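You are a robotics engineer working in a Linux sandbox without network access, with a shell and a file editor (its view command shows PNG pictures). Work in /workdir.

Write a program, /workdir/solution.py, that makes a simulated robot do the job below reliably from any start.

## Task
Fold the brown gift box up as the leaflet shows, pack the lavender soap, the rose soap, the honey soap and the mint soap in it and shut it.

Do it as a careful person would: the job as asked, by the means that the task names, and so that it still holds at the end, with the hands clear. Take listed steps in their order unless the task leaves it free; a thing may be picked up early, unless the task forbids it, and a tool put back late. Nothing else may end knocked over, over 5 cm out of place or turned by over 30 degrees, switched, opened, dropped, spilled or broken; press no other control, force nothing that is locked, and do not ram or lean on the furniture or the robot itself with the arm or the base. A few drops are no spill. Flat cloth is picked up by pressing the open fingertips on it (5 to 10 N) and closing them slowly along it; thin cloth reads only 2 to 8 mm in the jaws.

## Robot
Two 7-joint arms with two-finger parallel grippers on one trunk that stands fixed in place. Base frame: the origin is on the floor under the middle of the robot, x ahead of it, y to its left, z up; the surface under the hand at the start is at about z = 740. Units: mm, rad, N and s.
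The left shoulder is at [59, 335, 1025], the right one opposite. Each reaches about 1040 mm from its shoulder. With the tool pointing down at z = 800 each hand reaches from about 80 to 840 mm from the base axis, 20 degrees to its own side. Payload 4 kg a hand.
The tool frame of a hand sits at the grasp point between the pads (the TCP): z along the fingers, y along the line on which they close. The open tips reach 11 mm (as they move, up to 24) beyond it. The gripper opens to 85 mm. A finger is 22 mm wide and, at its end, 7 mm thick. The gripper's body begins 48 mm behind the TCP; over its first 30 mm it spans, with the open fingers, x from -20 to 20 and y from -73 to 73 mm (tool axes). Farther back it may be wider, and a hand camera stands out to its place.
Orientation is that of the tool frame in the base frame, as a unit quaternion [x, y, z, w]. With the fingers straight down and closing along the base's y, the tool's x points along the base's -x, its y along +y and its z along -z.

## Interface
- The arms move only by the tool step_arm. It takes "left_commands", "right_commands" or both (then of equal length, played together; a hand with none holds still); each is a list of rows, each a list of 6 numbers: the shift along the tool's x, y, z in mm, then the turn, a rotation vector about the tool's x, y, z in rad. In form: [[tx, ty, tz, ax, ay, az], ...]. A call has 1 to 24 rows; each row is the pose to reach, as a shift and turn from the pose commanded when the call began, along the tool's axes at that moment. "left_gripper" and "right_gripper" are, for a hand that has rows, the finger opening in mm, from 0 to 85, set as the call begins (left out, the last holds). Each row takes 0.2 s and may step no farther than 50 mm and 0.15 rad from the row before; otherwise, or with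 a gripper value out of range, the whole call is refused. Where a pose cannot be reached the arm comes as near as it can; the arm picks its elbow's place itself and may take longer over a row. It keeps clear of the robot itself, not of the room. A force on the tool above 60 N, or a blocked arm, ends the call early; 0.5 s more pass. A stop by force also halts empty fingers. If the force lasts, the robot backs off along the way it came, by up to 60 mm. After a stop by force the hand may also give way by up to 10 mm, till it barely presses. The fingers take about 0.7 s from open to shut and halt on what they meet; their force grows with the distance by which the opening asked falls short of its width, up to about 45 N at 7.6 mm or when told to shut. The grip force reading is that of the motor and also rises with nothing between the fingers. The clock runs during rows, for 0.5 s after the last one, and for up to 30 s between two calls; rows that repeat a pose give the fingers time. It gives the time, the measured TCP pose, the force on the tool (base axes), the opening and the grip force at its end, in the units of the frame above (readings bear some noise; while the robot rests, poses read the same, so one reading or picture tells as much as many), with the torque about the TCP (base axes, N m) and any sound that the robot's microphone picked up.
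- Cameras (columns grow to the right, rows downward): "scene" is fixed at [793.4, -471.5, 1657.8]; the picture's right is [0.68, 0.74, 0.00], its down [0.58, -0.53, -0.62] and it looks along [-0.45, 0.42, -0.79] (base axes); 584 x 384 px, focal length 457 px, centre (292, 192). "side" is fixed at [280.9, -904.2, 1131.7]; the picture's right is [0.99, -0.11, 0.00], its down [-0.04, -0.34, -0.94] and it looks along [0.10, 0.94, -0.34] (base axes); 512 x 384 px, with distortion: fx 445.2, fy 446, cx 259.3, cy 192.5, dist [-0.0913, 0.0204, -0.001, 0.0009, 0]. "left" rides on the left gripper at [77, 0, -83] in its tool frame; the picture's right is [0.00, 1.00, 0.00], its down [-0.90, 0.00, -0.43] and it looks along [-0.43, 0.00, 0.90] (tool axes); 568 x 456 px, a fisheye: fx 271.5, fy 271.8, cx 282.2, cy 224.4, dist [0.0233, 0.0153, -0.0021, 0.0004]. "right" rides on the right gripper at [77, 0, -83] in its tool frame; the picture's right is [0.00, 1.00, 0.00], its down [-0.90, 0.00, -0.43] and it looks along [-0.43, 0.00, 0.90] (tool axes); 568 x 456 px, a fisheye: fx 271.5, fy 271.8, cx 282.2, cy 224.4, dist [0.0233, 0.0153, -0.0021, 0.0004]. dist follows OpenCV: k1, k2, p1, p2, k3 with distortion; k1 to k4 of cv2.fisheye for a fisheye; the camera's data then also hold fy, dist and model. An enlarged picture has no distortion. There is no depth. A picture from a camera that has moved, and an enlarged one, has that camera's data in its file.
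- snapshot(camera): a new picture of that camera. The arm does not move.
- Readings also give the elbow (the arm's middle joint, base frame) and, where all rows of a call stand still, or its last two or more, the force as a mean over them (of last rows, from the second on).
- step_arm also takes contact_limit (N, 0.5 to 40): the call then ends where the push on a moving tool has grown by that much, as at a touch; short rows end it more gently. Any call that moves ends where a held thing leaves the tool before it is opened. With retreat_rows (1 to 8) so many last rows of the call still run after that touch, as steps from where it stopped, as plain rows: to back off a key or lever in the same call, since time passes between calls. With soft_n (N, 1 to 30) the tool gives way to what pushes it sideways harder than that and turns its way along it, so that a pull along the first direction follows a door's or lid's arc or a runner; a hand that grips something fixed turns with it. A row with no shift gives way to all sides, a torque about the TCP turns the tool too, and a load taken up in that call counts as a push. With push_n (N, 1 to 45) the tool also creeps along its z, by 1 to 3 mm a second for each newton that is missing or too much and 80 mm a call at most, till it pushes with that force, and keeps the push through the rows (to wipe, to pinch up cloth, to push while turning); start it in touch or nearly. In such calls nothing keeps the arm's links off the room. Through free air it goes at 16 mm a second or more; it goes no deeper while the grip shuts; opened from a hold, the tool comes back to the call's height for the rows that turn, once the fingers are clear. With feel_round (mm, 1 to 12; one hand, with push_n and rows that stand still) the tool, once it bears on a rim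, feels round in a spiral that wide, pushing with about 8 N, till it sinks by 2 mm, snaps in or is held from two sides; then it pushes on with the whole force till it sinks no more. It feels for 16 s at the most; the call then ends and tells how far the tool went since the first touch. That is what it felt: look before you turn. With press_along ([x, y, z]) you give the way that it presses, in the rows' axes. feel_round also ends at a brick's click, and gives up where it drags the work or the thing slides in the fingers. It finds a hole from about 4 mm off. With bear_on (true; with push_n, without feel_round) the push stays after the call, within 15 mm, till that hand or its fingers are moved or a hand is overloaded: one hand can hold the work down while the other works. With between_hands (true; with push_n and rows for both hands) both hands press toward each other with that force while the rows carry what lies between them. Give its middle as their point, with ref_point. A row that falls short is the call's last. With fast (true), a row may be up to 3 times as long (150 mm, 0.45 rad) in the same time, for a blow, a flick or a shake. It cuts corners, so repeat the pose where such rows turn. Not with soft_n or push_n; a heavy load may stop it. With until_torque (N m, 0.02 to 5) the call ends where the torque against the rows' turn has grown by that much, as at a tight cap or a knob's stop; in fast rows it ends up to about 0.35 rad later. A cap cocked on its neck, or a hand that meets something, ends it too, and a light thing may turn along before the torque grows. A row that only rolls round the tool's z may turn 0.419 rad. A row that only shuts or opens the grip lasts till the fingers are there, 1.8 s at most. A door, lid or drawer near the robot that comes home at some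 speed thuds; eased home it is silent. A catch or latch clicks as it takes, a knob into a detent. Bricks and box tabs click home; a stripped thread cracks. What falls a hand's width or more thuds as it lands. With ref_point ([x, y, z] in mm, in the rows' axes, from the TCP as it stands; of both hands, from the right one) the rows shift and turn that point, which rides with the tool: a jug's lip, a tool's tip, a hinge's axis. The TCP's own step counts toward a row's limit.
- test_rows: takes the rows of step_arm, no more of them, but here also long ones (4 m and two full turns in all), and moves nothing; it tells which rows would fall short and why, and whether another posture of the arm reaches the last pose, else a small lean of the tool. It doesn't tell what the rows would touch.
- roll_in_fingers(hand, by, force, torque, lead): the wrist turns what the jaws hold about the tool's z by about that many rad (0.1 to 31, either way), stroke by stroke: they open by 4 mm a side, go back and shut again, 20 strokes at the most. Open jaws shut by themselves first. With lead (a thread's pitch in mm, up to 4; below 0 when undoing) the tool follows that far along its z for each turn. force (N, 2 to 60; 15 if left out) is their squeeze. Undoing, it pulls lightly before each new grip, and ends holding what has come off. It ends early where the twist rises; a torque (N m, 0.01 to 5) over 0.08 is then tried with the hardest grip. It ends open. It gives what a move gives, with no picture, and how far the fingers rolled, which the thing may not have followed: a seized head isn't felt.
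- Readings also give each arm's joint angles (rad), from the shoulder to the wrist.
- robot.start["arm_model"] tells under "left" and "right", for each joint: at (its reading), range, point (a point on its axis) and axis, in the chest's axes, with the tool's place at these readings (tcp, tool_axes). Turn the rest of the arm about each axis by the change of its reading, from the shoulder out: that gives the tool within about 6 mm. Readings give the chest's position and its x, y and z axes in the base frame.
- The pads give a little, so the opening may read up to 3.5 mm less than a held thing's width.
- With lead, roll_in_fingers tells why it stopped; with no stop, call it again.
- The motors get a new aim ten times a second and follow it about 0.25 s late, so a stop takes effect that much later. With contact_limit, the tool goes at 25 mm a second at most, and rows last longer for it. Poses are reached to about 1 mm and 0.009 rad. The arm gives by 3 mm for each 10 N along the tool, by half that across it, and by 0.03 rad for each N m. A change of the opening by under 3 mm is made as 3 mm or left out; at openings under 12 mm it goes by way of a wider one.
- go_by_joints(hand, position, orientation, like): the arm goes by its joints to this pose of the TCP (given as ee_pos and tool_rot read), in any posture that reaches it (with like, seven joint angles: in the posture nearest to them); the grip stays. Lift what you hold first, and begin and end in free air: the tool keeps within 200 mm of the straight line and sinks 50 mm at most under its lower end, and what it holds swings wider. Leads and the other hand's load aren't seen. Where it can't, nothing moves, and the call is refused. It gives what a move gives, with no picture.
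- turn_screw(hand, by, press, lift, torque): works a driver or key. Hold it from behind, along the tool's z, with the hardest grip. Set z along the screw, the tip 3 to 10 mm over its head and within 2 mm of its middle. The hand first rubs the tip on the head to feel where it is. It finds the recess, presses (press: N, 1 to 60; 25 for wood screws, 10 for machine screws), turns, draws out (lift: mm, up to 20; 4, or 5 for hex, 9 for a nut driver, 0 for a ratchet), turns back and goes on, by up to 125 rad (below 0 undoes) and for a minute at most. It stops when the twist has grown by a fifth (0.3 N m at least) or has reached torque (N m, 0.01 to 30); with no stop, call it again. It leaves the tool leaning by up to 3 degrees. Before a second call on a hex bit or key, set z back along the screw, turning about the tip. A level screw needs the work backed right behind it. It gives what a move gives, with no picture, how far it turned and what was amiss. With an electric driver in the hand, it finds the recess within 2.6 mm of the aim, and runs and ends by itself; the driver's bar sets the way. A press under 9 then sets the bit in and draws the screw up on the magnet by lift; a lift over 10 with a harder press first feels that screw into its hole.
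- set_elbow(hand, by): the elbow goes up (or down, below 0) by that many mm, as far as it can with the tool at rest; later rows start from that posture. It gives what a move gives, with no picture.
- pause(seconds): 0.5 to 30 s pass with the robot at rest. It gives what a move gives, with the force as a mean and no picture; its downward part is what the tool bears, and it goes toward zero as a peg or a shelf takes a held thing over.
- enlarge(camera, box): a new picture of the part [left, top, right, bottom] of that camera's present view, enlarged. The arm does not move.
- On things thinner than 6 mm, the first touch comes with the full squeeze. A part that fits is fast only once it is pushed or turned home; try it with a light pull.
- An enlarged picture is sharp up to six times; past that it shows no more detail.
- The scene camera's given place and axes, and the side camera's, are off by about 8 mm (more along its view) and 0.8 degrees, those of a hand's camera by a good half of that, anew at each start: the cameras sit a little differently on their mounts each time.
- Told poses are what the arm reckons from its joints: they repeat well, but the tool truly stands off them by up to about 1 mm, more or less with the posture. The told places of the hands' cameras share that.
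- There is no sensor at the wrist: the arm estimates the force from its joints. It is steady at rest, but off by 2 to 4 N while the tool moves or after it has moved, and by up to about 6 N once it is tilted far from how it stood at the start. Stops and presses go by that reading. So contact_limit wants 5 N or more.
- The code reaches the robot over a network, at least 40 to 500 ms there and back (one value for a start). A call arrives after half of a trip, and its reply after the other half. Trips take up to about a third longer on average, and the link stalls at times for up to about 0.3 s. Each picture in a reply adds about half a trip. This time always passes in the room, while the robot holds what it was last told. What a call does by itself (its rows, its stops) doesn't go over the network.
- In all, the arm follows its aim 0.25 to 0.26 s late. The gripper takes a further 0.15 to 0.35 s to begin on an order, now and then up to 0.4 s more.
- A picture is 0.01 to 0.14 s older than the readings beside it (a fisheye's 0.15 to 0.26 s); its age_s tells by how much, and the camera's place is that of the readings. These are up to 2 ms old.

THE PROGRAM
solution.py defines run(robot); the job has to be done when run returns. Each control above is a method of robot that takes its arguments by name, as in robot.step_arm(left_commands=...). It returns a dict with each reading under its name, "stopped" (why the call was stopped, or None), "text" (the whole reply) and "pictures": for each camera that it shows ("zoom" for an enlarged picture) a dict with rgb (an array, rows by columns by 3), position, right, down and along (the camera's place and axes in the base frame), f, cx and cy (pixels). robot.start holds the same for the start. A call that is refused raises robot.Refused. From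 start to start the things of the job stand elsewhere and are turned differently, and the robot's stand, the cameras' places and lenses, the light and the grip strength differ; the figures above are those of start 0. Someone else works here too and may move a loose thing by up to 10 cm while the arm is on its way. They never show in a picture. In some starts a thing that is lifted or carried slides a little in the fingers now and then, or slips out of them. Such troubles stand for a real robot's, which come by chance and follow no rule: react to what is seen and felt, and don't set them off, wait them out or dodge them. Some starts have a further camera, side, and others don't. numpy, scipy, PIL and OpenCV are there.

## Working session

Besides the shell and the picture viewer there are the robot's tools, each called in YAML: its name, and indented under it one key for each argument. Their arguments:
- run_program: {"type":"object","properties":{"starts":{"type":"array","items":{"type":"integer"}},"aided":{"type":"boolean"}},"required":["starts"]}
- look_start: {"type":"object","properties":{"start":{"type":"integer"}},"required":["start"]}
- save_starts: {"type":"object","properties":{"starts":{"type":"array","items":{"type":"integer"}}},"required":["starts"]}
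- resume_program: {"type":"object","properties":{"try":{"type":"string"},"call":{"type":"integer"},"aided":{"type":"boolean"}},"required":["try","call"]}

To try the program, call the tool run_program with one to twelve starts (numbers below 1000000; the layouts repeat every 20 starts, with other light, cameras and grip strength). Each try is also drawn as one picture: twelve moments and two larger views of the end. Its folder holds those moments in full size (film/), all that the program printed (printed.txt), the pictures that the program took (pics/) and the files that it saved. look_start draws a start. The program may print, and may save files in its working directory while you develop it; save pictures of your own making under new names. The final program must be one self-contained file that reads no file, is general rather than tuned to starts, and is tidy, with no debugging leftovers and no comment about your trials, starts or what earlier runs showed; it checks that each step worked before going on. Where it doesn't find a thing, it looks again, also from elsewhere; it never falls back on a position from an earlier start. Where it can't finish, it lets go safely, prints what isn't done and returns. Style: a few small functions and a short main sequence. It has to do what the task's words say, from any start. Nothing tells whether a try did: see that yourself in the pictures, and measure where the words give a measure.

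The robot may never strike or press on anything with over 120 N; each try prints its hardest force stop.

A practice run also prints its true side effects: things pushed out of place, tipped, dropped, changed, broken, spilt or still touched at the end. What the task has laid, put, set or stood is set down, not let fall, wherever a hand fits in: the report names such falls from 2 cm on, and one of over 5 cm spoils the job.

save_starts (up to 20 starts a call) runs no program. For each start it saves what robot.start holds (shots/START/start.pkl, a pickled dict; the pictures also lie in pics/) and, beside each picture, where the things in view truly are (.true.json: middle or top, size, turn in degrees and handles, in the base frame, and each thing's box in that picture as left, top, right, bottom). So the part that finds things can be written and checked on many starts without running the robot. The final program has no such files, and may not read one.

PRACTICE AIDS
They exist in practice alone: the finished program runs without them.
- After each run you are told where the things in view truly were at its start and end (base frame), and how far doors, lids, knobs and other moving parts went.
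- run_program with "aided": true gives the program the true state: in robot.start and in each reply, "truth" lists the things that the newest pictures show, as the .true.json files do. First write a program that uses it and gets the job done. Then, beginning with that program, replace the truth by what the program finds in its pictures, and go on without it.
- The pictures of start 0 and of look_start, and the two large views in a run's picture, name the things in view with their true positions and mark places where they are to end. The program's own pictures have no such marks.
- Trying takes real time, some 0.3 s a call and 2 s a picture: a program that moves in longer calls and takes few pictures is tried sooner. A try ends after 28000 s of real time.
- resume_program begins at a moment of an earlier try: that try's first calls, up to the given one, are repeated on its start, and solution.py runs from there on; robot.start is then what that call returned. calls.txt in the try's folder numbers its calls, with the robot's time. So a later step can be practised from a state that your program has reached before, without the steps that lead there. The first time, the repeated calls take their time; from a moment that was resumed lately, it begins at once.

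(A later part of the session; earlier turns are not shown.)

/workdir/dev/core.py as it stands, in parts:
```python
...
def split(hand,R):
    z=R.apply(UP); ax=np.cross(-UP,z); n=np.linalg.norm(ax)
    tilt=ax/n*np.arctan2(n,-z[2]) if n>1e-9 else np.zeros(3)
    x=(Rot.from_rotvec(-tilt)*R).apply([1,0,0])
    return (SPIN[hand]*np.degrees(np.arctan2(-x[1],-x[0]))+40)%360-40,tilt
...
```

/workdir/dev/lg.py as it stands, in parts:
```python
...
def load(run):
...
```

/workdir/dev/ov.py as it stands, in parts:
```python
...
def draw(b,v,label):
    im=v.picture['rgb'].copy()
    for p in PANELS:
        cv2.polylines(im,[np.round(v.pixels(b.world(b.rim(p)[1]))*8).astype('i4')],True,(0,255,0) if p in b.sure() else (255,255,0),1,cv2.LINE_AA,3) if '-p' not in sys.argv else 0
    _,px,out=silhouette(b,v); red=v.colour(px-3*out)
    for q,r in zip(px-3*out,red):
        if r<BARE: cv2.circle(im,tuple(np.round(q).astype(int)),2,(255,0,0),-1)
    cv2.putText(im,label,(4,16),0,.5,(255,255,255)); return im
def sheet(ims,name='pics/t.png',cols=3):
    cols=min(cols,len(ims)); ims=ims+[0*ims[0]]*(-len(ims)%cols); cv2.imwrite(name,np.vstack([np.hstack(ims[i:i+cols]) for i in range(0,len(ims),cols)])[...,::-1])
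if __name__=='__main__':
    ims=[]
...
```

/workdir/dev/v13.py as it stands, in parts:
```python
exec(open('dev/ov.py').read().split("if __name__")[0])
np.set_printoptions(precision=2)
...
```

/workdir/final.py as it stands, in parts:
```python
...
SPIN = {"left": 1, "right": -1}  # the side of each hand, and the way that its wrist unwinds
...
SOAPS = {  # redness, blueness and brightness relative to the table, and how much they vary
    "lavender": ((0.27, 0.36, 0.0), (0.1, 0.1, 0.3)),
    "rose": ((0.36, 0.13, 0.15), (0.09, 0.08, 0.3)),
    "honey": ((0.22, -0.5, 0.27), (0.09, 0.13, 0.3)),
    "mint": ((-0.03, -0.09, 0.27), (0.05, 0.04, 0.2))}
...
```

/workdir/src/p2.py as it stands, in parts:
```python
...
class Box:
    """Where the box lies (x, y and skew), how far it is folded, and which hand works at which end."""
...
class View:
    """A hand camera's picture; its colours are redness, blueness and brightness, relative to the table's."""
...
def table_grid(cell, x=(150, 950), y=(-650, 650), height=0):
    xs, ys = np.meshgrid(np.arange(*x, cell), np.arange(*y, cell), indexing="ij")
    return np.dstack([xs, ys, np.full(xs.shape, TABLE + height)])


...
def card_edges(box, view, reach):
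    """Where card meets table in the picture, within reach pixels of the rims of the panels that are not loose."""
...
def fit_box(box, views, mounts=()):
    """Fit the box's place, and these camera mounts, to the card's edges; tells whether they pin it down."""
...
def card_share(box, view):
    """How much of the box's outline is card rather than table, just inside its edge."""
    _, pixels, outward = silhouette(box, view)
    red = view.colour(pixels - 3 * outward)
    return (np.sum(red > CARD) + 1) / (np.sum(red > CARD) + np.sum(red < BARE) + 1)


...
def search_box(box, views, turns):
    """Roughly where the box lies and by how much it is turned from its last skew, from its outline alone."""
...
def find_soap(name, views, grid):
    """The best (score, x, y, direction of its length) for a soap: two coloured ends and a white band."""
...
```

View /workdir/runs/037_start37/film.png

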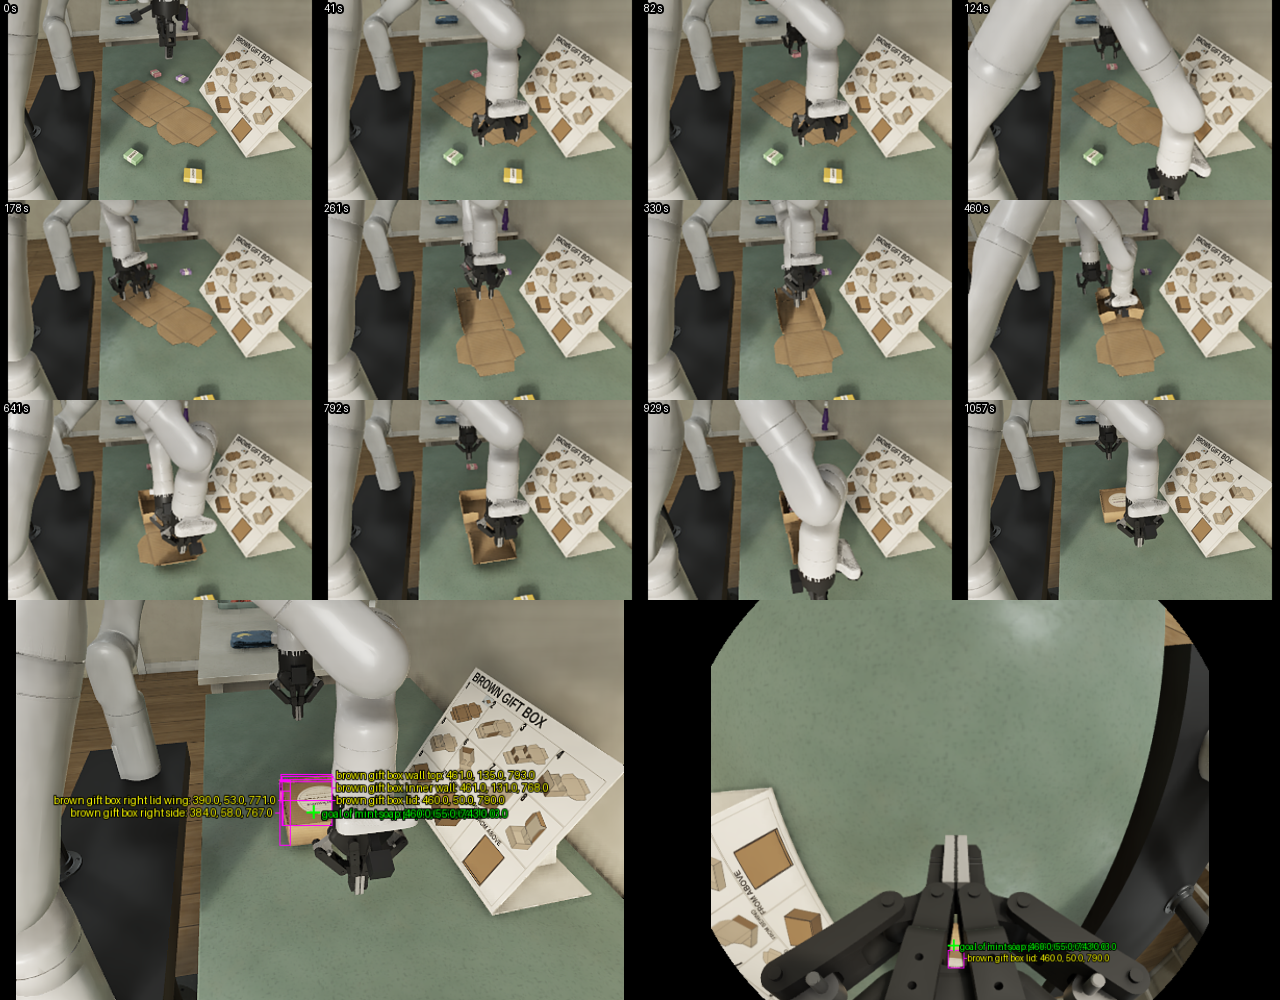

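run_program:
  starts: [31,32,34,25,38,36,30,22,35]
  aided: true

```text
start 31: the program ran to its end; ended at 72 s after 47 calls; force stops 0; side effects: none; picture: runs/038_start31/film.png
truly, at the start (base frame, mm): brown gift box middle [498.0, 64.0, 741.0], turned 149.0 degrees; lavender soap middle [391.0, 308.0, 749.0], turned 176.0 degrees; brown gift box inside top [498.0, 63.0, 743.0], turned 149.0 degrees; rose soap middle [676.0, 339.0, 749.0], turned 140.0 degrees; honey soap middle [471.0, -337.0, 749.0], turned 139.0 degrees; mint soap middle [581.0, -333.0, 749.0], turned -66.0 degrees; brown gift box right front ear middle [466.0, 209.0, 741.0], turned to -0.0 degrees (shut 90.0, open 0.0); brown gift box front wall middle [554.0, 156.0, 741.0], turned to -0.0 degrees (shut 90.0, open 0.0); brown gift box wall top middle [568.0, 181.0, 741.0], turned to -0.0 degrees (shut 90.0, open 0.0); brown gift box inner wall middle [583.0, 205.0, 741.0], turned to 0.0 degrees (shut 90.0, open 0.0); brown gift box right side middle [411.0, 117.0, 741.0], turned to -0.0 degrees (shut 90.0, open 0.0); brown gift box left front ear middle [641.0, 104.0, 741.0], turned to -0.0 degrees (shut 90.0, open 0.0); brown gift box left side middle [586.0, 12.0, 741.0], turned to -0.0 degrees (shut 90.0, open 0.0); brown gift box left lid wing middle [468.0, -165.0, 741.0], turned to 0.0 degrees (shut 90.0, open 0.0); brown gift box lid middle [391.0, -115.0, 741.0], turned to 0.0 degrees (shut 90.0, open 0.0); brown gift box back wall middle [443.0, -28.0, 741.0], turned to -0.0 degrees (shut 90.0, open 0.0)
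truly, at the end (base frame, mm): brown gift box middle [498.0, 64.0, 741.0], turned 149.0 degrees; lavender soap middle [391.0, 308.0, 749.0], turned 176.0 degrees; brown gift box inside top [498.0, 63.0, 743.0], turned 149.0 degrees; rose soap middle [676.0, 339.0, 749.0], turned 140.0 degrees; honey soap middle [471.0, -337.0, 749.0], turned 139.0 degrees; mint soap middle [581.0, -333.0, 749.0], turned -66.0 degrees; brown gift box inner wall middle [583.0, 205.0, 741.0], turned to 0.0 degrees (shut 90.0, open 0.0); brown gift box right front ear middle [466.0, 209.0, 741.0], turned to -0.0 degrees (shut 90.0, open 0.0); brown gift box wall top middle [568.0, 181.0, 741.0], turned to -0.0 degrees (shut 90.0, open 0.0); brown gift box front wall middle [554.0, 156.0, 741.0], turned to -0.0 degrees (shut 90.0, open 0.0); brown gift box left lid wing middle [468.0, -165.0, 741.0], turned to 0.0 degrees (shut 90.0, open 0.0); brown gift box lid flap middle [341.0, -199.0, 741.0], turned to 0.0 degrees (shut 90.0, open 0.0); brown gift box right side middle [411.0, 117.0, 741.0], turned to -0.0 degrees (shut 90.0, open 0.0); brown gift box left back ear middle [531.0, -80.0, 741.0], turned to 0.0 degrees (shut 90.0, open 0.0); brown gift box left front ear middle [641.0, 104.0, 741.0], turned to -0.0 degrees (shut 90.0, open 0.0); brown gift box lid middle [391.0, -115.0, 741.0], turned to 0.0 degrees (shut 90.0, open 0.0)
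truly, parts that move: brown gift box right front ear turns from 90 (shut) to 0 (open) degrees: -0 at the start, -0 to -0 on the way, -0 at the end; brown gift box front wall turns from 90 (shut) to 0 (open) degrees: -0 at the start, -0 to -0 on the way, -0 at the end; brown gift box wall top turns from 90 (shut) to 0 (open) degrees: -0 at the start, -0 to -0 on the way, -0 at the end; brown gift box inner wall turns from 90 (shut) to 0 (open) degrees: 0 at the start, 0 to 0 on the way, 0 at the end; brown gift box right side turns from 90 (shut) to 0 (open) degrees: -0 at the start, -0 to -0 on the way, -0 at the end; brown gift box left front ear turns from 90 (shut) to 0 (open) degrees: -0 at the start, -0 to -0 on the way, -0 at the end; brown gift box left side turns from 90 (shut) to 0 (open) degrees: -0 at the start, -0 to -0 on the way, -0 at the end; brown gift box left lid wing turns from 90 (shut) to 0 (open) degrees: 0 at the start, 0 to 0 on the way, 0 at the end
not done: the blank or a soap is not in sight

start 32: the program ran to its end; ended at 657 s after 361 calls; force stops 0; side effects: none; picture: runs/038_start32/film.png
truly, at the start (base frame, mm): brown gift box middle [536.0, 161.0, 741.0], turned 155.0 degrees; lavender soap middle [744.0, 315.0, 749.0], turned -116.0 degrees; brown gift box inside top [535.0, 159.0, 743.0], turned 155.0 degrees; rose soap middle [519.0, 398.0, 749.0], turned 4.0 degrees; honey soap middle [411.0, -236.0, 749.0], turned -6.0 degrees; mint soap middle [518.0, -228.0, 749.0], turned 12.0 degrees; brown gift box right front ear middle [489.0, 301.0, 741.0], turned to -0.0 degrees (shut 90.0, open 0.0); brown gift box right side middle [443.0, 204.0, 741.0], turned to -0.0 degrees (shut 90.0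, open 0.0); brown gift box front wall middle [581.0, 258.0, 741.0], turned to -0.0 degrees (shut 90.0, open 0.0); brown gift box wall top middle [593.0, 284.0, 741.0], turned to -0.0 degrees (shut 90.0, open 0.0); brown gift box inner wall middle [605.0, 310.0, 741.0], turned to 0.0 degrees (shut 90.0, open 0.0); brown gift box right back ear middle [399.0, 107.0, 741.0], turned to 0.0 degrees (shut 90.0, open 0.0); brown gift box lid flap middle [407.0, -118.0, 741.0], turned to 0.0 degrees (shut 90.0, open 0.0); brown gift box lid middle [448.0, -29.0, 741.0], turned to 0.0 degrees (shut 90.0, open 0.0); brown gift box left lid wing middle [530.0, -71.0, 741.0], turned to 0.0 degrees (shut 90.0, open 0.0); brown gift box back wall middle [491.0, 63.0, 741.0], turned to -0.0 degrees (shut 90.0, open 0.0)
truly, at the end (base frame, mm): brown gift box middle [458.0, 31.0, 742.0], turned -180.0 degrees; lavender soap middle [642.0, 454.0, 749.0], turned 179.0 degrees; brown gift box inside top [458.0, 30.0, 743.0], turned -180.0 degrees; rose soap middle [524.0, 478.0, 749.0], turned 1.0 degrees; honey soap middle [416.0, -409.0, 749.0], turned 0.0 degrees; mint soap middle [524.0, -410.0, 749.0], turned 0.0 degrees; brown gift box left side middle [539.0, 32.0, 767.0], turned to 80.2 degrees (shut 90.0, open 0.0); brown gift box right side middle [377.0, 31.0, 767.0], turned to 78.3 degrees (shut 90.0, open 0.0); brown gift box front wall middle [458.0, 139.0, 742.0], turned to 0.0 degrees (shut 90.0, open 0.0); brown gift box left front ear middle [539.0, 140.0, 767.0], turned to -1.3 degrees (shut 90.0, open 0.0); brown gift box right front ear middle [376.0, 138.0, 766.0], turned to -0.0 degrees (shut 90.0, open 0.0); brown gift box wall top middle [457.0, 168.0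, 742.0], turned to -0.0 degrees (shut 90.0, open 0.0); brown gift box back wall middle [459.0, -76.0, 742.0], turned to -0.0 degrees (shut 90.0, open 0.0); brown gift box left back ear middle [541.0, -75.0, 767.0], turned to -1.3 degrees (shut 90.0, open 0.0); brown gift box right back ear middle [377.0, -76.0, 766.0], turned to 0.0 degrees (shut 90.0, open 0.0); brown gift box inner wall middle [457.0, 196.0, 742.0], turned to -0.0 degrees (shut 90.0, open 0.0)
truly, parts that move: brown gift box right front ear turns from 90 (shut) to 0 (open) degrees: -0 at the start, -0 to -0 on the way, -0 at the end; brown gift box right side turns from 90 (shut) to 0 (open) degrees: -0 at the start, -0 to 133.5 on the way, 78.3 at the end; brown gift box front wall turns from 90 (shut) to 0 (open) degrees: -0 at the start, -0 to 0.2 on the way, 0 at the end; brown gift box wall top turns from 90 (shut) to 0 (open) degrees: -0 at the start, -0 to -0 on the way, -0 at the end; brown gift box inner wall turns from 90 (shut) to 0 (open) degrees: 0 at the start, 0 to 0 on the way, -0 at the end; brown gift box right back ear turns from 90 (shut) to 0 (open) degrees: 0 at the start, 0 to 0.1 on the way, 0 at the end; brown gift box lid flap turns from 90 (shut) to 0 (open) degrees: 0 at the start, 0 to 0 on the way, 0 at the end; brown gift box lid turns from 90 (shut) to 0 (open) degrees: 0 at the start, 0 to 0.1 on the way, 0.1 at the end
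clear_way: the mint soap is not in the fingers
fold_side: the near side is not folded far enough
slide: the blank did not follow
fold_side: the far side is not folded far enough
fold_ear: the far back ear is not folded far enough
fold_ear: the far back ear is not folded far enough
fold_ear: the far back ear is not folded far enough
fold_ear: the far back ear is not folded far enough
fold_ear: the far back ear is not folded far enough
not done: the far back ear is not folded far enough

start 34: the program ran to its end; ended at 63 s after 47 calls; force stops 0; side effects: none; picture: runs/038_start34/film.png
truly, at the start (base frame, mm): brown gift box middle [522.0, -46.0, 741.0], turned -153.0 degrees; lavender soap middle [425.0, 223.0, 749.0], turned 79.0 degrees; brown gift box inside top [523.0, -47.0, 743.0], turned -153.0 degrees; rose soap middle [581.0, 341.0, 749.0], turned 0.0 degrees; honey soap middle [481.0, -369.0, 749.0], turned -87.0 degrees; mint soap middle [359.0, -236.0, 749.0], turned 84.0 degrees; brown gift box left front ear middle [564.0, 96.0, 741.0], turned to -0.0 degrees (shut 90.0, open 0.0); brown gift box inner wall middle [447.0, 101.0, 741.0], turned to 0.0 degrees (shut 90.0, open 0.0); brown gift box right back ear middle [480.0, -187.0, 741.0], turned to 0.0 degrees (shut 90.0, open 0.0); brown gift box wall top middle [460.0, 75.0, 741.0], turned to -0.0 degrees (shut 90.0, open 0.0); brown gift box right lid wing middle [537.0, -277.0, 741.0], turned to 0.0 degrees (shut 90.0, open 0.0); brown gift box front wall middle [473.0, 50.0, 741.0], turned to -0.0 degrees (shut 90.0, open 0.0); brown gift box back wall middle [571.0, -141.0, 741.0], turned to -0.0 degrees (shut 90.0, open 0.0); brown gift box lid middle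 [617.0, -232.0, 741.0], turned to 0.0 degrees (shut 90.0, open 0.0); brown gift box right side middle [431.0, -92.0, 741.0], turned to -0.0 degrees (shut 90.0, open 0.0); brown gift box left side middle [613.0, 1.0, 741.0], turned to -0.0 degrees (shut 90.0, open 0.0)
truly, at the end (base frame, mm): brown gift box middle [522.0, -46.0, 741.0], turned -153.0 degrees; lavender soap middle [425.0, 223.0, 749.0], turned 79.0 degrees; brown gift box inside top [523.0, -47.0, 743.0], turned -153.0 degrees; rose soap middle [581.0, 341.0, 749.0], turned 0.0 degrees; honey soap middle [481.0, -369.0, 749.0], turned -87.0 degrees; mint soap middle [359.0, -236.0, 749.0], turned 84.0 degrees; brown gift box right lid wing middle [537.0, -277.0, 741.0], turned to 0.0 degrees (shut 90.0, open 0.0); brown gift box lid middle [617.0, -232.0, 741.0], turned to 0.0 degrees (shut 90.0, open 0.0); brown gift box right back ear middle [480.0, -187.0, 741.0], turned to 0.0 degrees (shut 90.0, open 0.0); brown gift box lid flap middle [662.0, -319.0, 741.0], turned to 0.0 degrees (shut 90.0, open 0.0); brown gift box back wall middle [571.0, -141.0, 741.0], turned to -0.0 degrees (shut 90.0, open 0.0); brown gift box left lid wing middle [701.0, -193.0, 741.0], turned to 0.0 degrees (shut 90.0, open 0.0); brown gift box left front ear middle [564.0, 96.0, 741.0], turned to -0.0 degrees (shut 90.0, open 0.0); brown gift box inner wall middle [447.0, 101.0, 741.0], turned to 0.0 degrees (shut 90.0, open 0.0); brown gift box right side middle [431.0, -92.0, 741.0], turned to -0.0 degrees (shut 90.0, open 0.0); brown gift box wall top middle [460.0, 75.0, 741.0], turned to -0.0 degrees (shut 90.0, open 0.0)
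truly, parts that move: brown gift box left front ear turns from 90 (shut) to 0 (open) degrees: -0 at the start, -0 to -0 on the way, -0 at the end; brown gift box inner wall turns from 90 (shut) to 0 (open) degrees: 0 at the start, 0 to 0 on the way, 0 at the end; brown gift box right back ear turns from 90 (shut) to 0 (open) degrees: 0 at the start, 0 to 0 on the way, 0 at the end; brown gift box wall top turns from 90 (shut) to 0 (open) degrees: -0 at the start, -0 to -0 on the way, -0 at the end; brown gift box right lid wing turns from 90 (shut) to 0 (open) degrees: 0 at the start, 0 to 0 on the way, 0 at the end; brown gift box front wall turns from 90 (shut) to 0 (open) degrees: -0 at the start, -0 to -0 on the way, -0 at the end; brown gift box back wall turns from 90 (shut) to 0 (open) degrees: -0 at the start, -0 to -0 on the way, -0 at the end; brown gift box lid turns from 90 (shut) to 0 (open) degrees: 0 at the start, 0 to 0 on the way, 0 at the end
not done: the blank or a soap is not in sight

start 25: the program ran to its end; ended at 930 s after 528 calls; force stops 0; side effects: none; picture: runs/038_start25/film.png
truly, at the start (base frame, mm): brown gift box middle [415.0, -32.0, 741.0], turned -180.0 degrees; lavender soap middle [271.0, 276.0, 749.0], turned -145.0 degrees; brown gift box inside top [415.0, -33.0, 743.0], turned -180.0 degrees; rose soap middle [588.0, 214.0, 749.0], turned -123.0 degrees; honey soap middle [330.0, -494.0, 749.0], turned -120.0 degrees; mint soap middle [606.0, -413.0, 749.0], turned 12.0 degrees; brown gift box lid flap middle [416.0, -338.0, 741.0], turned to 0.0 degrees (shut 90.0, open 0.0); brown gift box inner wall middle [415.0, 133.0, 741.0], turned to 0.0 degrees (shut 90.0, open 0.0); brown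 gift box wall top middle [415.0, 105.0, 741.0], turned to -0.0 degrees (shut 90.0, open 0.0); brown gift box front wall middle [415.0, 76.0, 741.0], turned to -0.0 degrees (shut 90.0, open 0.0); brown gift box left lid wing middle [507.0, -244.0, 741.0], turned to 0.0 degrees (shut 90.0, open 0.0); brown gift box left front ear middle [517.0, 76.0, 741.0], turned to -0.0 degrees (shut 90.0, open 0.0); brown gift box lid middle [415.0, -241.0, 741.0], turned to 0.0 degrees (shut 90.0, open 0.0); brown gift box right front ear middle [313.0, 76.0, 741.0], turned to -0.0 degrees (shut 90.0, open 0.0); brown gift box left side middle [517.0, -31.0, 741.0], turned to -0.0 degrees (shut 90.0, open 0.0); brown gift box right lid wing middle [324.0, -244.0, 741.0], turned to 0.0 degrees (shut 90.0, open 0.0)
truly, at the end (base frame, mm): brown gift box middle [461.0, 54.0, 741.0], turned 179.0 degrees; lavender soap middle [435.0, 83.0, 752.0], turned -92.0 degrees; brown gift box inside top [461.0, 53.0, 743.0], turned 179.0 degrees; rose soap middle [434.0, 23.0, 752.0], turned -92.0 degrees; honey soap middle [492.0, 85.0, 752.0], turned 89.0 degrees; mint soap middle [491.0, 22.0, 752.0], turned -91.0 degrees; brown gift box wall top middle [462.0, 133.0, 793.0], turned to 86.9 degrees (shut 90.0, open 0.0); brown gift box front wall middle [463.0, 136.0, 767.0], turned to 89.4 degrees (shut 90.0, open 0.0); brown gift box right front ear middle [415.0, 134.0, 767.0], turned to 89.6 degrees (shut 90.0, open 0.0); brown gift box inner wall middle [462.0, 129.0, 768.0], turned to 92.3 degrees (shut 90.0, open 0.0); brown gift box lid flap middle [462.0, 125.0, 767.0], turned to 85.9 degrees (shut 90.0, open 0.0); brown gift box left front ear middle [510.0, 132.0, 767.0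], turned to 89.6 degrees (shut 90.0, open 0.0); brown gift box lid middle [460.0, 47.0, 790.0], turned to 93.9 degrees (shut 90.0, open 0.0); brown gift box right side middle [384.0, 56.0, 767.0], turned to 89.9 degrees (shut 90.0, open 0.0); brown gift box right lid wing middle [390.0, 52.0, 771.0], turned to 94.1 degrees (shut 90.0, open 0.0); brown gift box left lid wing middle [530.0, 48.0, 771.0], turned to 96.2 degrees (shut 90.0, open 0.0)
truly, parts that move: brown gift box lid flap turns from 90 (shut) to 0 (open) degrees: 0 at the start, 0 to 100 on the way, 85.9 at the end; brown gift box inner wall turns from 90 (shut) to 0 (open) degrees: 0 at the start, 0 to 109.4 on the way, 92.3 at the end; brown gift box wall top turns from 90 (shut) to 0 (open) degrees: -0 at the start, -0 to 97.1 on the way, 86.9 at the end; brown gift box front wall turns from 90 (shut) to 0 (open) degrees: -0 at the start, -0 to 90.6 on the way, 89.4 at the end; brown gift box left lid wing turns from 90 (shut) to 0 (open) degrees: 0 at the start, 0 to 162.6 on the way, 96.2 at the end; brown gift box left front ear turns from 90 (shut) to 0 (open) degrees: -0 at the start, -0.5 to 132.3 on the way, 89.6 at the end; brown gift box lid turns from 90 (shut) to 0 (open) degrees: 0 at the start, -1 to 93.9 on the way, 93.9 at the end; brown gift box right front ear turns from 90 (shut) to 0 (open) degrees: -0 at the start, -0 to 131.8 on the way, 89.6 at the end
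fold_side: the near side is not folded far enough
pack_soaps: the lavender soap is not in the fingers

start 38: the program ran to its end; ended at 885 s after 488 calls; force stops 0; side effects: none; picture: runs/038_start38/film.png
truly, at the start (base frame, mm): brown gift box middle [413.0, 78.0, 741.0], turned -158.0 degrees; lavender soap middle [425.0, 364.0, 749.0], turned 148.0 degrees; brown gift box inside top [414.0, 77.0, 743.0], turned -158.0 degrees; rose soap middle [547.0, 316.0, 749.0], turned 37.0 degrees; honey soap middle [543.0, -346.0, 749.0], turned 142.0 degrees; mint soap middle [410.0, -332.0, 749.0], turned -170.0 degrees; brown gift box lid middle [491.0, -116.0, 741.0], turned to 0.0 degrees (shut 90.0, open 0.0); brown gift box left front ear middle [468.0, 216.0, 741.0], turned to -0.0 degrees (shut 90.0, open 0.0); brown gift box left lid wing middle [577.0, -85.0, 741.0], turned to 0.0 degrees (shut 90.0, open 0.0); brown gift box lid flap middle [527.0, -206.0, 741.0], turned to 0.0 degrees (shut 90.0, open 0.0); brown gift box right lid wing middle [407.0, -153.0, 741.0], turned to 0.0 degrees (shut 90.0, open 0.0); brown gift box back wall middle [453.0, -21.0, 741.0], turned to -0.0 degrees (shut 90.0, open 0.0); brown gift box wall top middle [362.0, 205.0, 741.0], turned to -0.0 degrees (shut 90.0, open 0.0); brown gift box front wall middle [373.0, 178.0, 741.0], turned to -0.0 degrees (shut 90.0, open 0.0); brown gift box left side middle [508.0, 116.0, 741.0], turned to -0.0 degrees (shut 90.0, open 0.0); brown gift box inner wall middle [352.0, 231.0, 741.0], turned to 0.0 degrees (shut 90.0, open 0.0)
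truly, at the end (base frame, mm): brown gift box middle [425.0, 79.0, 741.0], turned 180.0 degrees; lavender soap middle [396.0, 110.0, 752.0], turned -90.0 degrees; brown gift box inside top [425.0, 78.0, 743.0], turned 180.0 degrees; rose soap middle [397.0, 48.0, 752.0], turned 91.0 degrees; honey soap middle [453.0, 109.0, 752.0], turned 90.0 degrees; mint soap middle [453.0, 47.0, 752.0], turned 90.0 degrees; brown gift box wall top middle [425.0, 158.0, 793.0], turned to 87.5 degrees (shut 90.0, open 0.0); brown gift box front wall middle [425.0, 161.0, 767.0], turned to 89.4 degrees (shut 90.0, open 0.0); brown gift box left front ear middle [472.0, 158.0, 767.0], turned to 89.6 degrees (shut 90.0, open 0.0); brown gift box inner wall middle [425.0, 154.0, 768.0], turned to 91.7 degrees (shut 90.0, open 0.0); brown gift box lid flap middle [425.0, 149.0, 767.0], turned to 86.0 degrees (shut 90.0, open 0.0); brown gift box right front ear middle [377.0, 158.0, 767.0], turned to 89.6 degrees (shut 90.0, open 0.0); brown gift box lid middle [425.0, 72.0, 790.0], turned to 93.8 degrees (shut 90.0, open 0.0); brown gift box left side middle [501.0, 79.0, 767.0], turned to 89.5 degrees (shut 90.0, open 0.0); brown gift box left lid wing middle [494.0, 75.0, 771.0], turned to 96.2 degrees (shut 90.0, open 0.0); brown gift box right lid wing middle [355.0, 75.0, 771.0], turned to 95.7 degrees (shut 90.0, open 0.0)
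truly, parts that move: brown gift box lid turns from 90 (shut) to 0 (open) degrees: 0 at the start, -0.9 to 93.8 on the way, 93.8 at the end; brown gift box left front ear turns from 90 (shut) to 0 (open) degrees: -0 at the start, -0 to 131.3 on the way, 89.6 at the end; brown gift box left lid wing turns from 90 (shut) to 0 (open) degrees: 0 at the start, 0 to 162.5 on the way, 96.2 at the end; brown gift box lid flap turns from 90 (shut) to 0 (open) degrees: 0 at the start, 0 to 104.3 on the way, 86 at the end; brown gift box right lid wing turns from 90 (shut) to 0 (open) degrees: 0 at the start, 0 to 161.4 on the way, 95.7 at the end; brown gift box back wall turns from 90 (shut) to 0 (open) degrees: -0 at the start, -0 to 90.8 on the way, 87.8 at the end; brown gift box wall top turns from 90 (shut) to 0 (open) degrees: -0 at the start, -0 to 97.2 on the way, 87.5 at the end; brown gift box front wall turns from 90 (shut) to 0 (open) degrees: -0 at the start, -0 to 90.6 on the way, 89.4 at the end

start 36: the program ran to its end; ended at 992 s after 507 calls; force stops 0; side effects: none; picture: runs/038_start36/film.png
truly, at the start (base frame, mm): brown gift box middle [474.0, -105.0, 741.0], turned -179.0 degrees; lavender soap middle [479.0, 298.0, 749.0], turned 44.0 degrees; brown gift box inside top [474.0, -106.0, 743.0], turned -179.0 degrees; rose soap middle [357.0, 176.0, 749.0], turned -31.0 degrees; honey soap middle [631.0, -426.0, 749.0], turned -43.0 degrees; mint soap middle [338.0, -472.0, 749.0], turned 150.0 degrees; brown gift box lid flap middle [482.0, -411.0, 741.0], turned to 0.0 degrees (shut 90.0, open 0.0); brown gift box lid middle [479.0, -314.0, 741.0], turned to 0.0 degrees (shut 90.0, open 0.0); brown gift box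 inner wall middle [470.0, 60.0, 741.0], turned to 0.0 degrees (shut 90.0, open 0.0); brown gift box left lid wing middle [571.0, -315.0, 741.0], turned to 0.0 degrees (shut 90.0, open 0.0); brown gift box wall top middle [470.0, 31.0, 741.0], turned to -0.0 degrees (shut 90.0, open 0.0); brown gift box right lid wing middle [388.0, -320.0, 741.0], turned to 0.0 degrees (shut 90.0, open 0.0); brown gift box left front ear middle [573.0, 5.0, 741.0], turned to -0.0 degrees (shut 90.0, open 0.0); brown gift box front wall middle [471.0, 3.0, 741.0], turned to -0.0 degrees (shut 90.0, open 0.0); brown gift box back wall middle [477.0, -212.0, 741.0], turned to -0.0 degrees (shut 90.0, open 0.0); brown gift box left back ear middle [579.0, -209.0, 741.0], turned to 0.0 degrees (shut 90.0, open 0.0)
truly, at the end (base frame, mm): brown gift box middle [434.0, 74.0, 741.0], turned 179.0 degrees; lavender soap middle [407.0, 105.0, 752.0], turned 90.0 degrees; brown gift box inside top [434.0, 72.0, 743.0], turned 179.0 degrees; honey soap middle [465.0, 104.0, 752.0], turned -91.0 degrees; mint soap middle [463.0, 42.0, 752.0], turned 89.0 degrees; brown gift box wall top middle [435.0, 152.0, 793.0], turned to 87.4 degrees (shut 90.0, open 0.0); brown gift box front wall middle [436.0, 156.0, 767.0], turned to 89.4 degrees (shut 90.0, open 0.0); brown gift box inner wall middle [435.0, 149.0, 768.0], turned to 91.8 degrees (shut 90.0, open 0.0); brown gift box left front ear middle [483.0, 151.0, 767.0], turned to 89.6 degrees (shut 90.0, open 0.0); brown gift box lid flap middle [435.0, 144.0, 767.0], turned to 85.9 degrees (shut 90.0, open 0.0); brown gift box right front ear middle [388.0, 153.0, 767.0], turned to 89.6 degrees (shut 90.0, open 0.0); brown gift box lid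 middle [434.0, 67.0, 790.0], turned to 93.9 degrees (shut 90.0, open 0.0); brown gift box left side middle [510.0, 72.0, 767.0], turned to 89.5 degrees (shut 90.0, open 0.0); brown gift box left lid wing middle [504.0, 68.0, 771.0], turned to 96.2 degrees (shut 90.0, open 0.0); brown gift box right lid wing middle [363.0, 71.0, 771.0], turned to 94.8 degrees (shut 90.0, open 0.0); brown gift box right side middle [357.0, 76.0, 767.0], turned to 89.6 degrees (shut 90.0, open 0.0)
truly, parts that move: brown gift box lid flap turns from 90 (shut) to 0 (open) degrees: 0 at the start, 0 to 103.4 on the way, 85.9 at the end; brown gift box lid turns from 90 (shut) to 0 (open) degrees: 0 at the start, -1 to 93.9 on the way, 93.9 at the end; brown gift box inner wall turns from 90 (shut) to 0 (open) degrees: 0 at the start, 0 to 109.5 on the way, 91.8 at the end; brown gift box left lid wing turns from 90 (shut) to 0 (open) degrees: 0 at the start, 0 to 162.3 on the way, 96.2 at the end; brown gift box wall top turns from 90 (shut) to 0 (open) degrees: -0 at the start, -0 to 96.9 on the way, 87.4 at the end; brown gift box right lid wing turns from 90 (shut) to 0 (open) degrees: 0 at the start, 0 to 160.1 on the way, 94.8 at the end; brown gift box left front ear turns from 90 (shut) to 0 (open) degrees: -0 at the start, -0 to 133.6 on the way, 89.6 at the end; brown gift box front wall turns from 90 (shut) to 0 (open) degrees: -0 at the start, -0 to 90.6 on the way, 89.4 at the end

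start 30: the program ran to its end; ended at 1050 s after 599 calls; force stops 0; side effects: none; picture: runs/038_start30/film.png
truly, at the start (base frame, mm): brown gift box middle [571.0, 63.0, 741.0], turned 158.0 degrees; lavender soap middle [626.0, 404.0, 749.0], turned 150.0 degrees; brown gift box inside top [570.0, 62.0, 743.0], turned 158.0 degrees; rose soap middle [476.0, 404.0, 749.0], turned 137.0 degrees; honey soap middle [535.0, -335.0, 749.0], turned 131.0 degrees; mint soap middle [666.0, -197.0, 749.0], turned 141.0 degrees; brown gift box lid middle [492.0, -131.0, 741.0], turned to 0.0 degrees (shut 90.0, open 0.0); brown gift box left lid wing middle [576.0, -168.0, 741.0], turned to 0.0 degrees (shut 90.0, open 0.0); brown gift box lid flap middle [455.0, -221.0, 741.0], turned to 0.0 degrees (shut 90.0, open 0.0); brown gift box right front ear middle [517.0, 201.0, 741.0], turned to -0.0 degrees (shut 90.0, open 0.0); brown gift box inner wall middle [633.0, 216.0, 741.0], turned to 0.0 degrees (shut 90.0, open 0.0); brown gift box right lid wing middle [406.0, -99.0, 741.0], turned to 0.0 degrees (shut 90.0, open 0.0); brown gift box back wall middle [530.0, -36.0, 741.0], turned to -0.0 degrees (shut 90.0, open 0.0); brown gift box left back ear middle [625.0, -74.0, 741.0], turned to 0.0 degrees (shut 90.0, open 0.0); brown gift box wall top middle [622.0, 189.0, 741.0], turned to -0.0 degrees (shut 90.0, open 0.0); brown gift box front wall middle [611.0, 163.0, 741.0], turned to -0.0 degrees (shut 90.0, open 0.0)
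truly, at the end (base frame, mm): brown gift box middle [468.0, 47.0, 741.0], turned 179.0 degrees; lavender soap middle [441.0, 77.0, 752.0], turned -90.0 degrees; brown gift box inside top [468.0, 45.0, 743.0], turned 179.0 degrees; rose soap middle [440.0, 13.0, 752.0], turned -90.0 degrees; honey soap middle [498.0, 75.0, 752.0], turned 89.0 degrees; mint soap middle [497.0, 12.0, 752.0], turned 90.0 degrees; brown gift box wall top middle [469.0, 125.0, 793.0], turned to 87.1 degrees (shut 90.0, open 0.0); brown gift box front wall middle [469.0, 129.0, 767.0], turned to 89.4 degrees (shut 90.0, open 0.0); brown gift box right front ear middle [421.0, 126.0, 767.0], turned to 89.6 degrees (shut 90.0, open 0.0); brown gift box inner wall middle [469.0, 122.0, 768.0], turned to 92.1 degrees (shut 90.0, open 0.0); brown gift box lid flap middle [469.0, 117.0, 767.0], turned to 85.9 degrees (shut 90.0, open 0.0); brown gift box left front ear middle [516.0, 125.0, 767.0], turned to 89.6 degrees (shut 90.0, open 0.0); brown gift box lid middle [468.0, 40.0, 790.0], turned to 93.8 degrees (shut 90.0, open 0.0); brown gift box right side middle [391.0, 48.0, 767.0], turned to 89.9 degrees (shut 90.0, open 0.0); brown gift box right lid wing middle [397.0, 43.0, 771.0], turned to 93.7 degrees (shut 90.0, open 0.0); brown gift box back wall middle [467.0, -36.0, 767.0], turned to 87.7 degrees (shut 90.0, open 0.0)
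truly, parts that move: brown gift box lid turns from 90 (shut) to 0 (open) degrees: 0 at the start, -0.9 to 93.8 on the way, 93.8 at the end; brown gift box left lid wing turns from 90 (shut) to 0 (open) degrees: 0 at the start, 0 to 162.6 on the way, 96.2 at the end; brown gift box lid flap turns from 90 (shut) to 0 (open) degrees: 0 at the start, 0 to 101.4 on the way, 85.9 at the end; brown gift box right front ear turns from 90 (shut) to 0 (open) degrees: -0 at the start, -0 to 133 on the way, 89.6 at the end; brown gift box inner wall turns from 90 (shut) to 0 (open) degrees: 0 at the start, 0 to 109.2 on the way, 92.1 at the end; brown gift box right lid wing turns from 90 (shut) to 0 (open) degrees: 0 at the start, 0 to 158.4 on the way, 93.7 at the end; brown gift box back wall turns from 90 (shut) to 0 (open) degrees: -0 at the start, -0 to 90.8 on the way, 87.7 at the end; brown gift box left back ear turns from 90 (shut) to 0 (open) degrees: 0 at the start, 0 to 172 on the way, 90.4 at the end
fold_side: the near side is not folded far enough
fold_side: the near side is not folded far enough
fold_side: the near side is not folded far enough
fold_side: the near side is not folded far enough

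start 22: the program ran to its end; ended at 938 s after 510 calls; force stops 0; side effects: none; picture: runs/038_start22/film.png
truly, at the start (base frame, mm): brown gift box middle [564.0, 49.0, 741.0], turned 170.0 degrees; lavender soap middle [472.0, 323.0, 749.0], turned 28.0 degrees; brown gift box inside top [564.0, 47.0, 743.0], turned 170.0 degrees; rose soap middle [670.0, 374.0, 749.0], turned 157.0 degrees; honey soap middle [701.0, -354.0, 749.0], turned -171.0 degrees; mint soap middle [427.0, -371.0, 749.0], turned 64.0 degrees; brown gift box right front ear middle [482.0, 173.0, 741.0], turned to -0.0 degrees (shut 90.0, open 0.0); brown gift box inner wall middle [593.0, 211.0, 741.0], turned to 0.0 degrees (shut 90.0, open 0.0); brown gift box wall top middle [588.0, 183.0, 741.0], turned to -0.0 degrees (shut 90.0, open 0.0); brown gift box lid flap middle [511.0, -253.0, 741.0], turned to 0.0 degrees (shut 90.0, open 0.0); brown gift box front wall middle [583.0, 155.0, 741.0], turned to -0.0 degrees (shut 90.0, open 0.0); brown gift box lid middle [528.0, -157.0, 741.0], turned to 0.0 degrees (shut 90.0, open 0.0); brown gift box right lid wing middle [437.0, -144.0, 741.0], turned to 0.0 degrees (shut 90.0, open 0.0); brown gift box left lid wing middle [617.0, -176.0, 741.0], turned to 0.0 degrees (shut 90.0, open 0.0); brown gift box right side middle [463.0, 67.0, 741.0], turned to -0.0 degrees (shut 90.0, open 0.0); brown gift box back wall middle [545.0, -57.0, 741.0], turned to -0.0 degrees (shut 90.0, open 0.0)
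truly, at the end (base frame, mm): brown gift box middle [523.0, -2.0, 741.0], turned 180.0 degrees; lavender soap middle [494.0, 29.0, 752.0], turned 90.0 degrees; brown gift box inside top [523.0, -4.0, 743.0], turned 180.0 degrees; rose soap middle [494.0, -34.0, 752.0], turned -90.0 degrees; honey soap middle [554.0, 28.0, 752.0], turned 91.0 degrees; mint soap middle [554.0, -35.0, 752.0], turned -89.0 degrees; brown gift box right back ear middle [475.0, -81.0, 767.0], turned to 90.2 degrees (shut 90.0, open 0.0); brown gift box wall top middle [523.0, 76.0, 793.0], turned to 86.5 degrees (shut 90.0, open 0.0); brown gift box right front ear middle [475.0, 76.0, 767.0], turned to 89.6 degrees (shut 90.0, open 0.0); brown gift box back wall middle [523.0, -85.0, 767.0], turned to 87.7 degrees (shut 90.0, open 0.0); brown gift box front wall middle [523.0, 79.0, 767.0], turned to 89.4 degrees (shut 90.0, open 0.0); brown gift box inner wall middle [523.0, 72.0, 768.0], turned to 92.7 degrees (shut 90.0, open 0.0); brown gift box lid flap middle [523.0, 68.0, 767.0], turned to 85.7 degrees (shut 90.0, open 0.0); brown gift box left back ear middle [571.0, -81.0, 767.0], turned to 90.0 degrees (shut 90.0, open 0.0); brown gift box left front ear middle [570.0, 76.0, 767.0], turned to 89.6 degrees (shut 90.0, open 0.0); brown gift box lid middle [523.0, -10.0, 790.0], turned to 94.1 degrees (shut 90.0, open 0.0)
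truly, parts that move: brown gift box right front ear turns from 90 (shut) to 0 (open) degrees: -0 at the start, -0 to 132.3 on the way, 89.6 at the end; brown gift box inner wall turns from 90 (shut) to 0 (open) degrees: 0 at the start, 0 to 109.1 on the way, 92.7 at the end; brown gift box wall top turns from 90 (shut) to 0 (open) degrees: -0 at the start, -0 to 97.1 on the way, 86.5 at the end; brown gift box lid flap turns from 90 (shut) to 0 (open) degrees: 0 at the start, 0 to 98.9 on the way, 85.7 at the end; brown gift box front wall turns from 90 (shut) to 0 (open) degrees: -0 at the start, -0 to 90.6 on the way, 89.4 at the end; brown gift box lid turns from 90 (shut) to 0 (open) degrees: 0 at the start, -0.9 to 94.1 on the way, 94.1 at the end; brown gift box right lid wing turns from 90 (shut) to 0 (open) degrees: 0 at the start, 0 to 159.5 on the way, 94.3 at the end; brown gift box left lid wing turns from 90 (shut) to 0 (open) degrees: 0 at the start, 0 to 161.3 on the way, 95.4 at the end
fold_back_wall: the back wall is not folded far enough
pack_soaps: the lavender soap slipped out of the fingers

start 35: the program ran to its end; ended at 839 s after 486 calls; force stops 0; side effects: none; picture: runs/038_start35/film.png
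truly, at the start (base frame, mm): brown gift box middle [514.0, 32.0, 741.0], turned 161.0 degrees; lavender soap middle [544.0, 354.0, 749.0], turned 13.0 degrees; brown gift box inside top [513.0, 30.0, 743.0], turned 161.0 degrees; rose soap middle [594.0, 276.0, 749.0], turned 120.0 degrees; honey soap middle [460.0, -353.0, 749.0], turned 177.0 degrees; mint soap middle [566.0, -306.0, 749.0], turned 134.0 degrees; brown gift box right front ear middle [453.0, 167.0, 741.0], turned to -0.0 degrees (shut 90.0, open 0.0); brown gift box inner wall middle [568.0, 187.0, 741.0], turned to 0.0 degrees (shut 90.0, open 0.0); brown gift box wall top middle [559.0, 161.0, 741.0], turned to -0.0 degrees (shut 90.0, open 0.0); brown gift box front wall middle [549.0, 133.0, 741.0], turned to -0.0 degrees (shut 90.0, open 0.0); brown gift box right side middle [417.0, 66.0, 741.0], turned to -0.0 degrees (shut 90.0, open 0.0); brown gift box left front ear middle [646.0, 100.0, 741.0], turned to -0.0 degrees (shut 90.0, open 0.0); brown gift box left lid wing middle [530.0, -199.0, 741.0], turned to 0.0 degrees (shut 90.0, open 0.0); brown gift box lid flap middle [412.0, -257.0, 741.0], turned to 0.0 degrees (shut 90.0, open 0.0); brown gift box lid middle [445.0, -165.0, 741.0], turned to 0.0 degrees (shut 90.0, open 0.0); brown gift box left side middle [610.0, -2.0, 741.0], turned to -0.0 degrees (shut 90.0, open 0.0)
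truly, at the end (base frame, mm): brown gift box middle [455.0, 54.0, 741.0], turned 180.0 degrees; lavender soap middle [426.0, 86.0, 752.0], turned 91.0 degrees; brown gift box inside top [455.0, 52.0, 743.0], turned 180.0 degrees; rose soap middle [426.0, 22.0, 752.0], turned -90.0 degrees; honey soap middle [483.0, 84.0, 752.0], turned 92.0 degrees; mint soap middle [483.0, 21.0, 752.0], turned 90.0 degrees; brown gift box wall top middle [455.0, 133.0, 793.0], turned to 86.9 degrees (shut 90.0, open 0.0); brown gift box front wall middle [455.0, 136.0, 767.0], turned to 89.4 degrees (shut 90.0, open 0.0); brown gift box inner wall middle [455.0, 129.0, 768.0], turned to 92.3 degrees (shut 90.0, open 0.0); brown gift box right front ear middle [408.0, 133.0, 767.0], turned to 89.6 degrees (shut 90.0, open 0.0); brown gift box lid flap middle [455.0, 124.0, 768.0], turned to 86.1 degrees (shut 90.0, open 0.0); brown gift box left front ear middle [503.0, 132.0, 767.0], turned to 89.6 degrees (shut 90.0, open 0.0); brown gift box lid middle [455.0, 47.0, 791.0], turned to 93.7 degrees (shut 90.0, open 0.0); brown gift box right side middle [379.0, 54.0, 767.0], turned to 89.7 degrees (shut 90.0, open 0.0); brown gift box right lid wing middle [384.0, 50.0, 771.0], turned to 93.9 degrees (shut 90.0, open 0.0); brown gift box left lid wing middle [525.0, 50.0, 771.0], turned to 96.5 degrees (shut 90.0, open 0.0)
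truly, parts that move: brown gift box right front ear turns from 90 (shut) to 0 (open) degrees: -0 at the start, -0 to 131.7 on the way, 89.6 at the end; brown gift box inner wall turns from 90 (shut) to 0 (open) degrees: 0 at the start, 0 to 109.8 on the way, 92.3 at the end; brown gift box wall top turns from 90 (shut) to 0 (open) degrees: -0 at the start, -0 to 97 on the way, 86.9 at the end; brown gift box front wall turns from 90 (shut) to 0 (open) degrees: -0 at the start, -0 to 90.6 on the way, 89.4 at the end; brown gift box right side turns from 90 (shut) to 0 (open) degrees: -0 at the start, -0 to 132.4 on the way, 89.7 at the end; brown gift box left front ear turns from 90 (shut) to 0 (open) degrees: -0 at the start, -0.8 to 131.8 on the way, 89.6 at the end; brown gift box left lid wing turns from 90 (shut) to 0 (open) degrees: 0 at the start, 0 to 162.9 on the way, 96.5 at the end; brown gift box lid flap turns from 90 (shut) to 0 (open) degrees: 0 at the start, 0 to 101.7 on the way, 86.1 at the end
```

```bash
cd /workdir
cat > dev/v14.py <<'E'
exec(open('dev/ov.py').read().split("if __name__")[0])
np.set_printoptions(precision=2)
ims=[]
for run in [a for a in sys.argv[1:] if a[0]!='-']:
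    L=load(run); S=[e for e in L if 'picture' in e and e['step']=='survey']; mount={h:np.zeros(6) for h in SPIN}; views=[]
    for e in S:
        p=dict(e['picture']); p['rgb']=cv2.imdecode(p['rgb'],1); views.append(View(p,mount[p['hand']]))
        if len(views)%6: continue
        x,y,turn=search_box(Box("left",(500,0,0)),views[-6:],range(-90,270,3)); box=Box("left",(x,y,turn)) if turn<90 else Box("right",(x,y,turn-180))
        ok=fit_box(box,views[-6:],list(mount.values()))
        print(run,'search',np.array([x,y,turn])-e['place'],ok,box.place-e['place'],*mount.values(),'share',np.array([card_share(box,v) for v in views[-6:]]),[len(card_edges(box,v,3)[0]) for v in views[-6:]])
        out=[]
        for n in SOAPS:
            s,*p=find_soap(n,views,table_grid(2.5,height=19)); out.append((n[0],round(s,2),round(np.linalg.norm(np.subtract(p[:2],e['T'][n+' soap']['centre'][:2])))))
        print('    ',out)
        if len(views)==6: ims+=[draw(box,v,run) for v in views]
sheet([cv2.resize(i,None,fx=.75,fy=.75,interpolation=cv2.INTER_AREA) for i in ims[:12]],cols=4)
E
python dev/v14.py 038_start31 038_start34 038_start32 038_start30 038_start25 2>&1 | grep -v Warn
```

```text
038_start31 search [ 0. -2.  1.] True [ 0.03 -1.15  0.14] [ 0.73  0.55  2.5  -0.3   0.2  -0.32] [ 1.94 -0.73  3.22  0.02 -0.06  0.24] share [1. 1. 1. 1. 1. 1.] [193, 151, 259, 240, 243, 268]
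     [('l', 0.49, 3), ('r', 0.57, 5), ('h', 0.12, 2), ('m', 0.36, 1)]
038_start31 search [ 0. -2.  1.] True [-0.1  -1.04  0.16] [ 0.83  0.46  2.69 -0.26  0.21 -0.28] [ 1.92 -0.1   3.32 -0.04 -0.05  0.23] share [1. 1. 1. 1. 1. 1.] [220, 186, 206, 191, 244, 229]
     [('l', 0.5, 3), ('r', 0.54, 5), ('h', 0.13, 2), ('m', 0.37, 1)]
038_start31 search [ 0. -2.  1.] True [-0.02 -1.11  0.1 ] [ 0.47  0.67  2.38 -0.29  0.17 -0.35] [ 1.43 -0.94  2.93  0.03 -0.09  0.23] share [1. 1. 1. 1. 1. 1.] [175, 139, 265, 271, 239, 256]
     [('l', 0.48, 3), ('r', 0.55, 5), ('h', 0.12, 2), ('m', 0.35, 1)]
038_start34 search [ 0. -4.  0.] True [ 0.81 -0.03  0.17] [-5.61  1.27 11.13 -0.35  0.01  0.07] [ 0.33  1.05  6.03 -0.18  0.31 -0.23] share [1. 1. 1. 1. 1. 1.] [166, 249, 191, 255, 300, 299]
     [('l', 0.47, 0), ('r', 0.49, 1), ('h', 0.1, 2), ('m', 0.44, 2)]
038_start34 search [0. 0. 0.] True [0.63 0.3  0.19] [-5.84  0.98 11.36 -0.35 -0.02  0.02] [ 0.12  0.98  6.15 -0.19  0.25 -0.21] share [1. 1. 1. 1. 1. 1.] [173, 253, 159, 205, 270, 297]
     [('l', 0.49, 0), ('r', 0.49, 1), ('h', 0.1, 2), ('m', 0.41, 2)]
038_start34 search [0. 0. 0.] True [ 0.92 -0.19  0.14] [-5.22  0.59 10.82 -0.27  0.04  0.08] [ 0.33  1.37  5.92 -0.22  0.31 -0.27] share [1. 1. 1. 1. 1. 1.] [159, 237, 230, 326, 298, 317]
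     [('l', 0.48, 0), ('r', 0.48, 1), ('h', 0.11, 2), ('m', 0.42, 2)]
038_start32 search [-2.  1.  1.] True [-0.81 -0.86  0.13] [ 1.09 -5.11 -0.3  -0.17 -0.12  0.65] [-2.58 -4.63 -0.43  0.11  0.1  -0.29] share [1. 1. 1. 1. 1. 1.] [254, 157, 315, 194, 284, 275]
     [('l', 0.57, 4), ('r', 0.63, 3), ('h', 0.5, 1), ('m', 0.66, 2)]
038_start30 search [ 3. -5. -2.] True [ 0.19 -0.13 -0.15] [ 2.53  3.35 -1.22  0.33  0.13  0.27] [-1.82  6.91  6.14  0.49  0.28  0.13] share [1. 1. 1. 1. 1. 1.] [224, 221, 217, 225, 285, 260]
     [('l', 0.77, 4), ('r', 0.66, 4), ('h', 0.66, 0), ('m', 0.62, 1)]
038_start25 search [-1.  6.  0.] True [ 0.59  1.04 -0.  ] [ 4.29 -2.05 -8.74 -0.13  0.59 -0.13] [ 1.79 -6.87 -0.17  0.14 -0.04 -0.26] share [1. 1. 1. 1. 1. 1.] [145, 181, 264, 278, 176, 303]
     [('l', 0.48, 2), ('r', 0.67, 1), ('h', 0.3, 3), ('m', 0.62, 2)]
```

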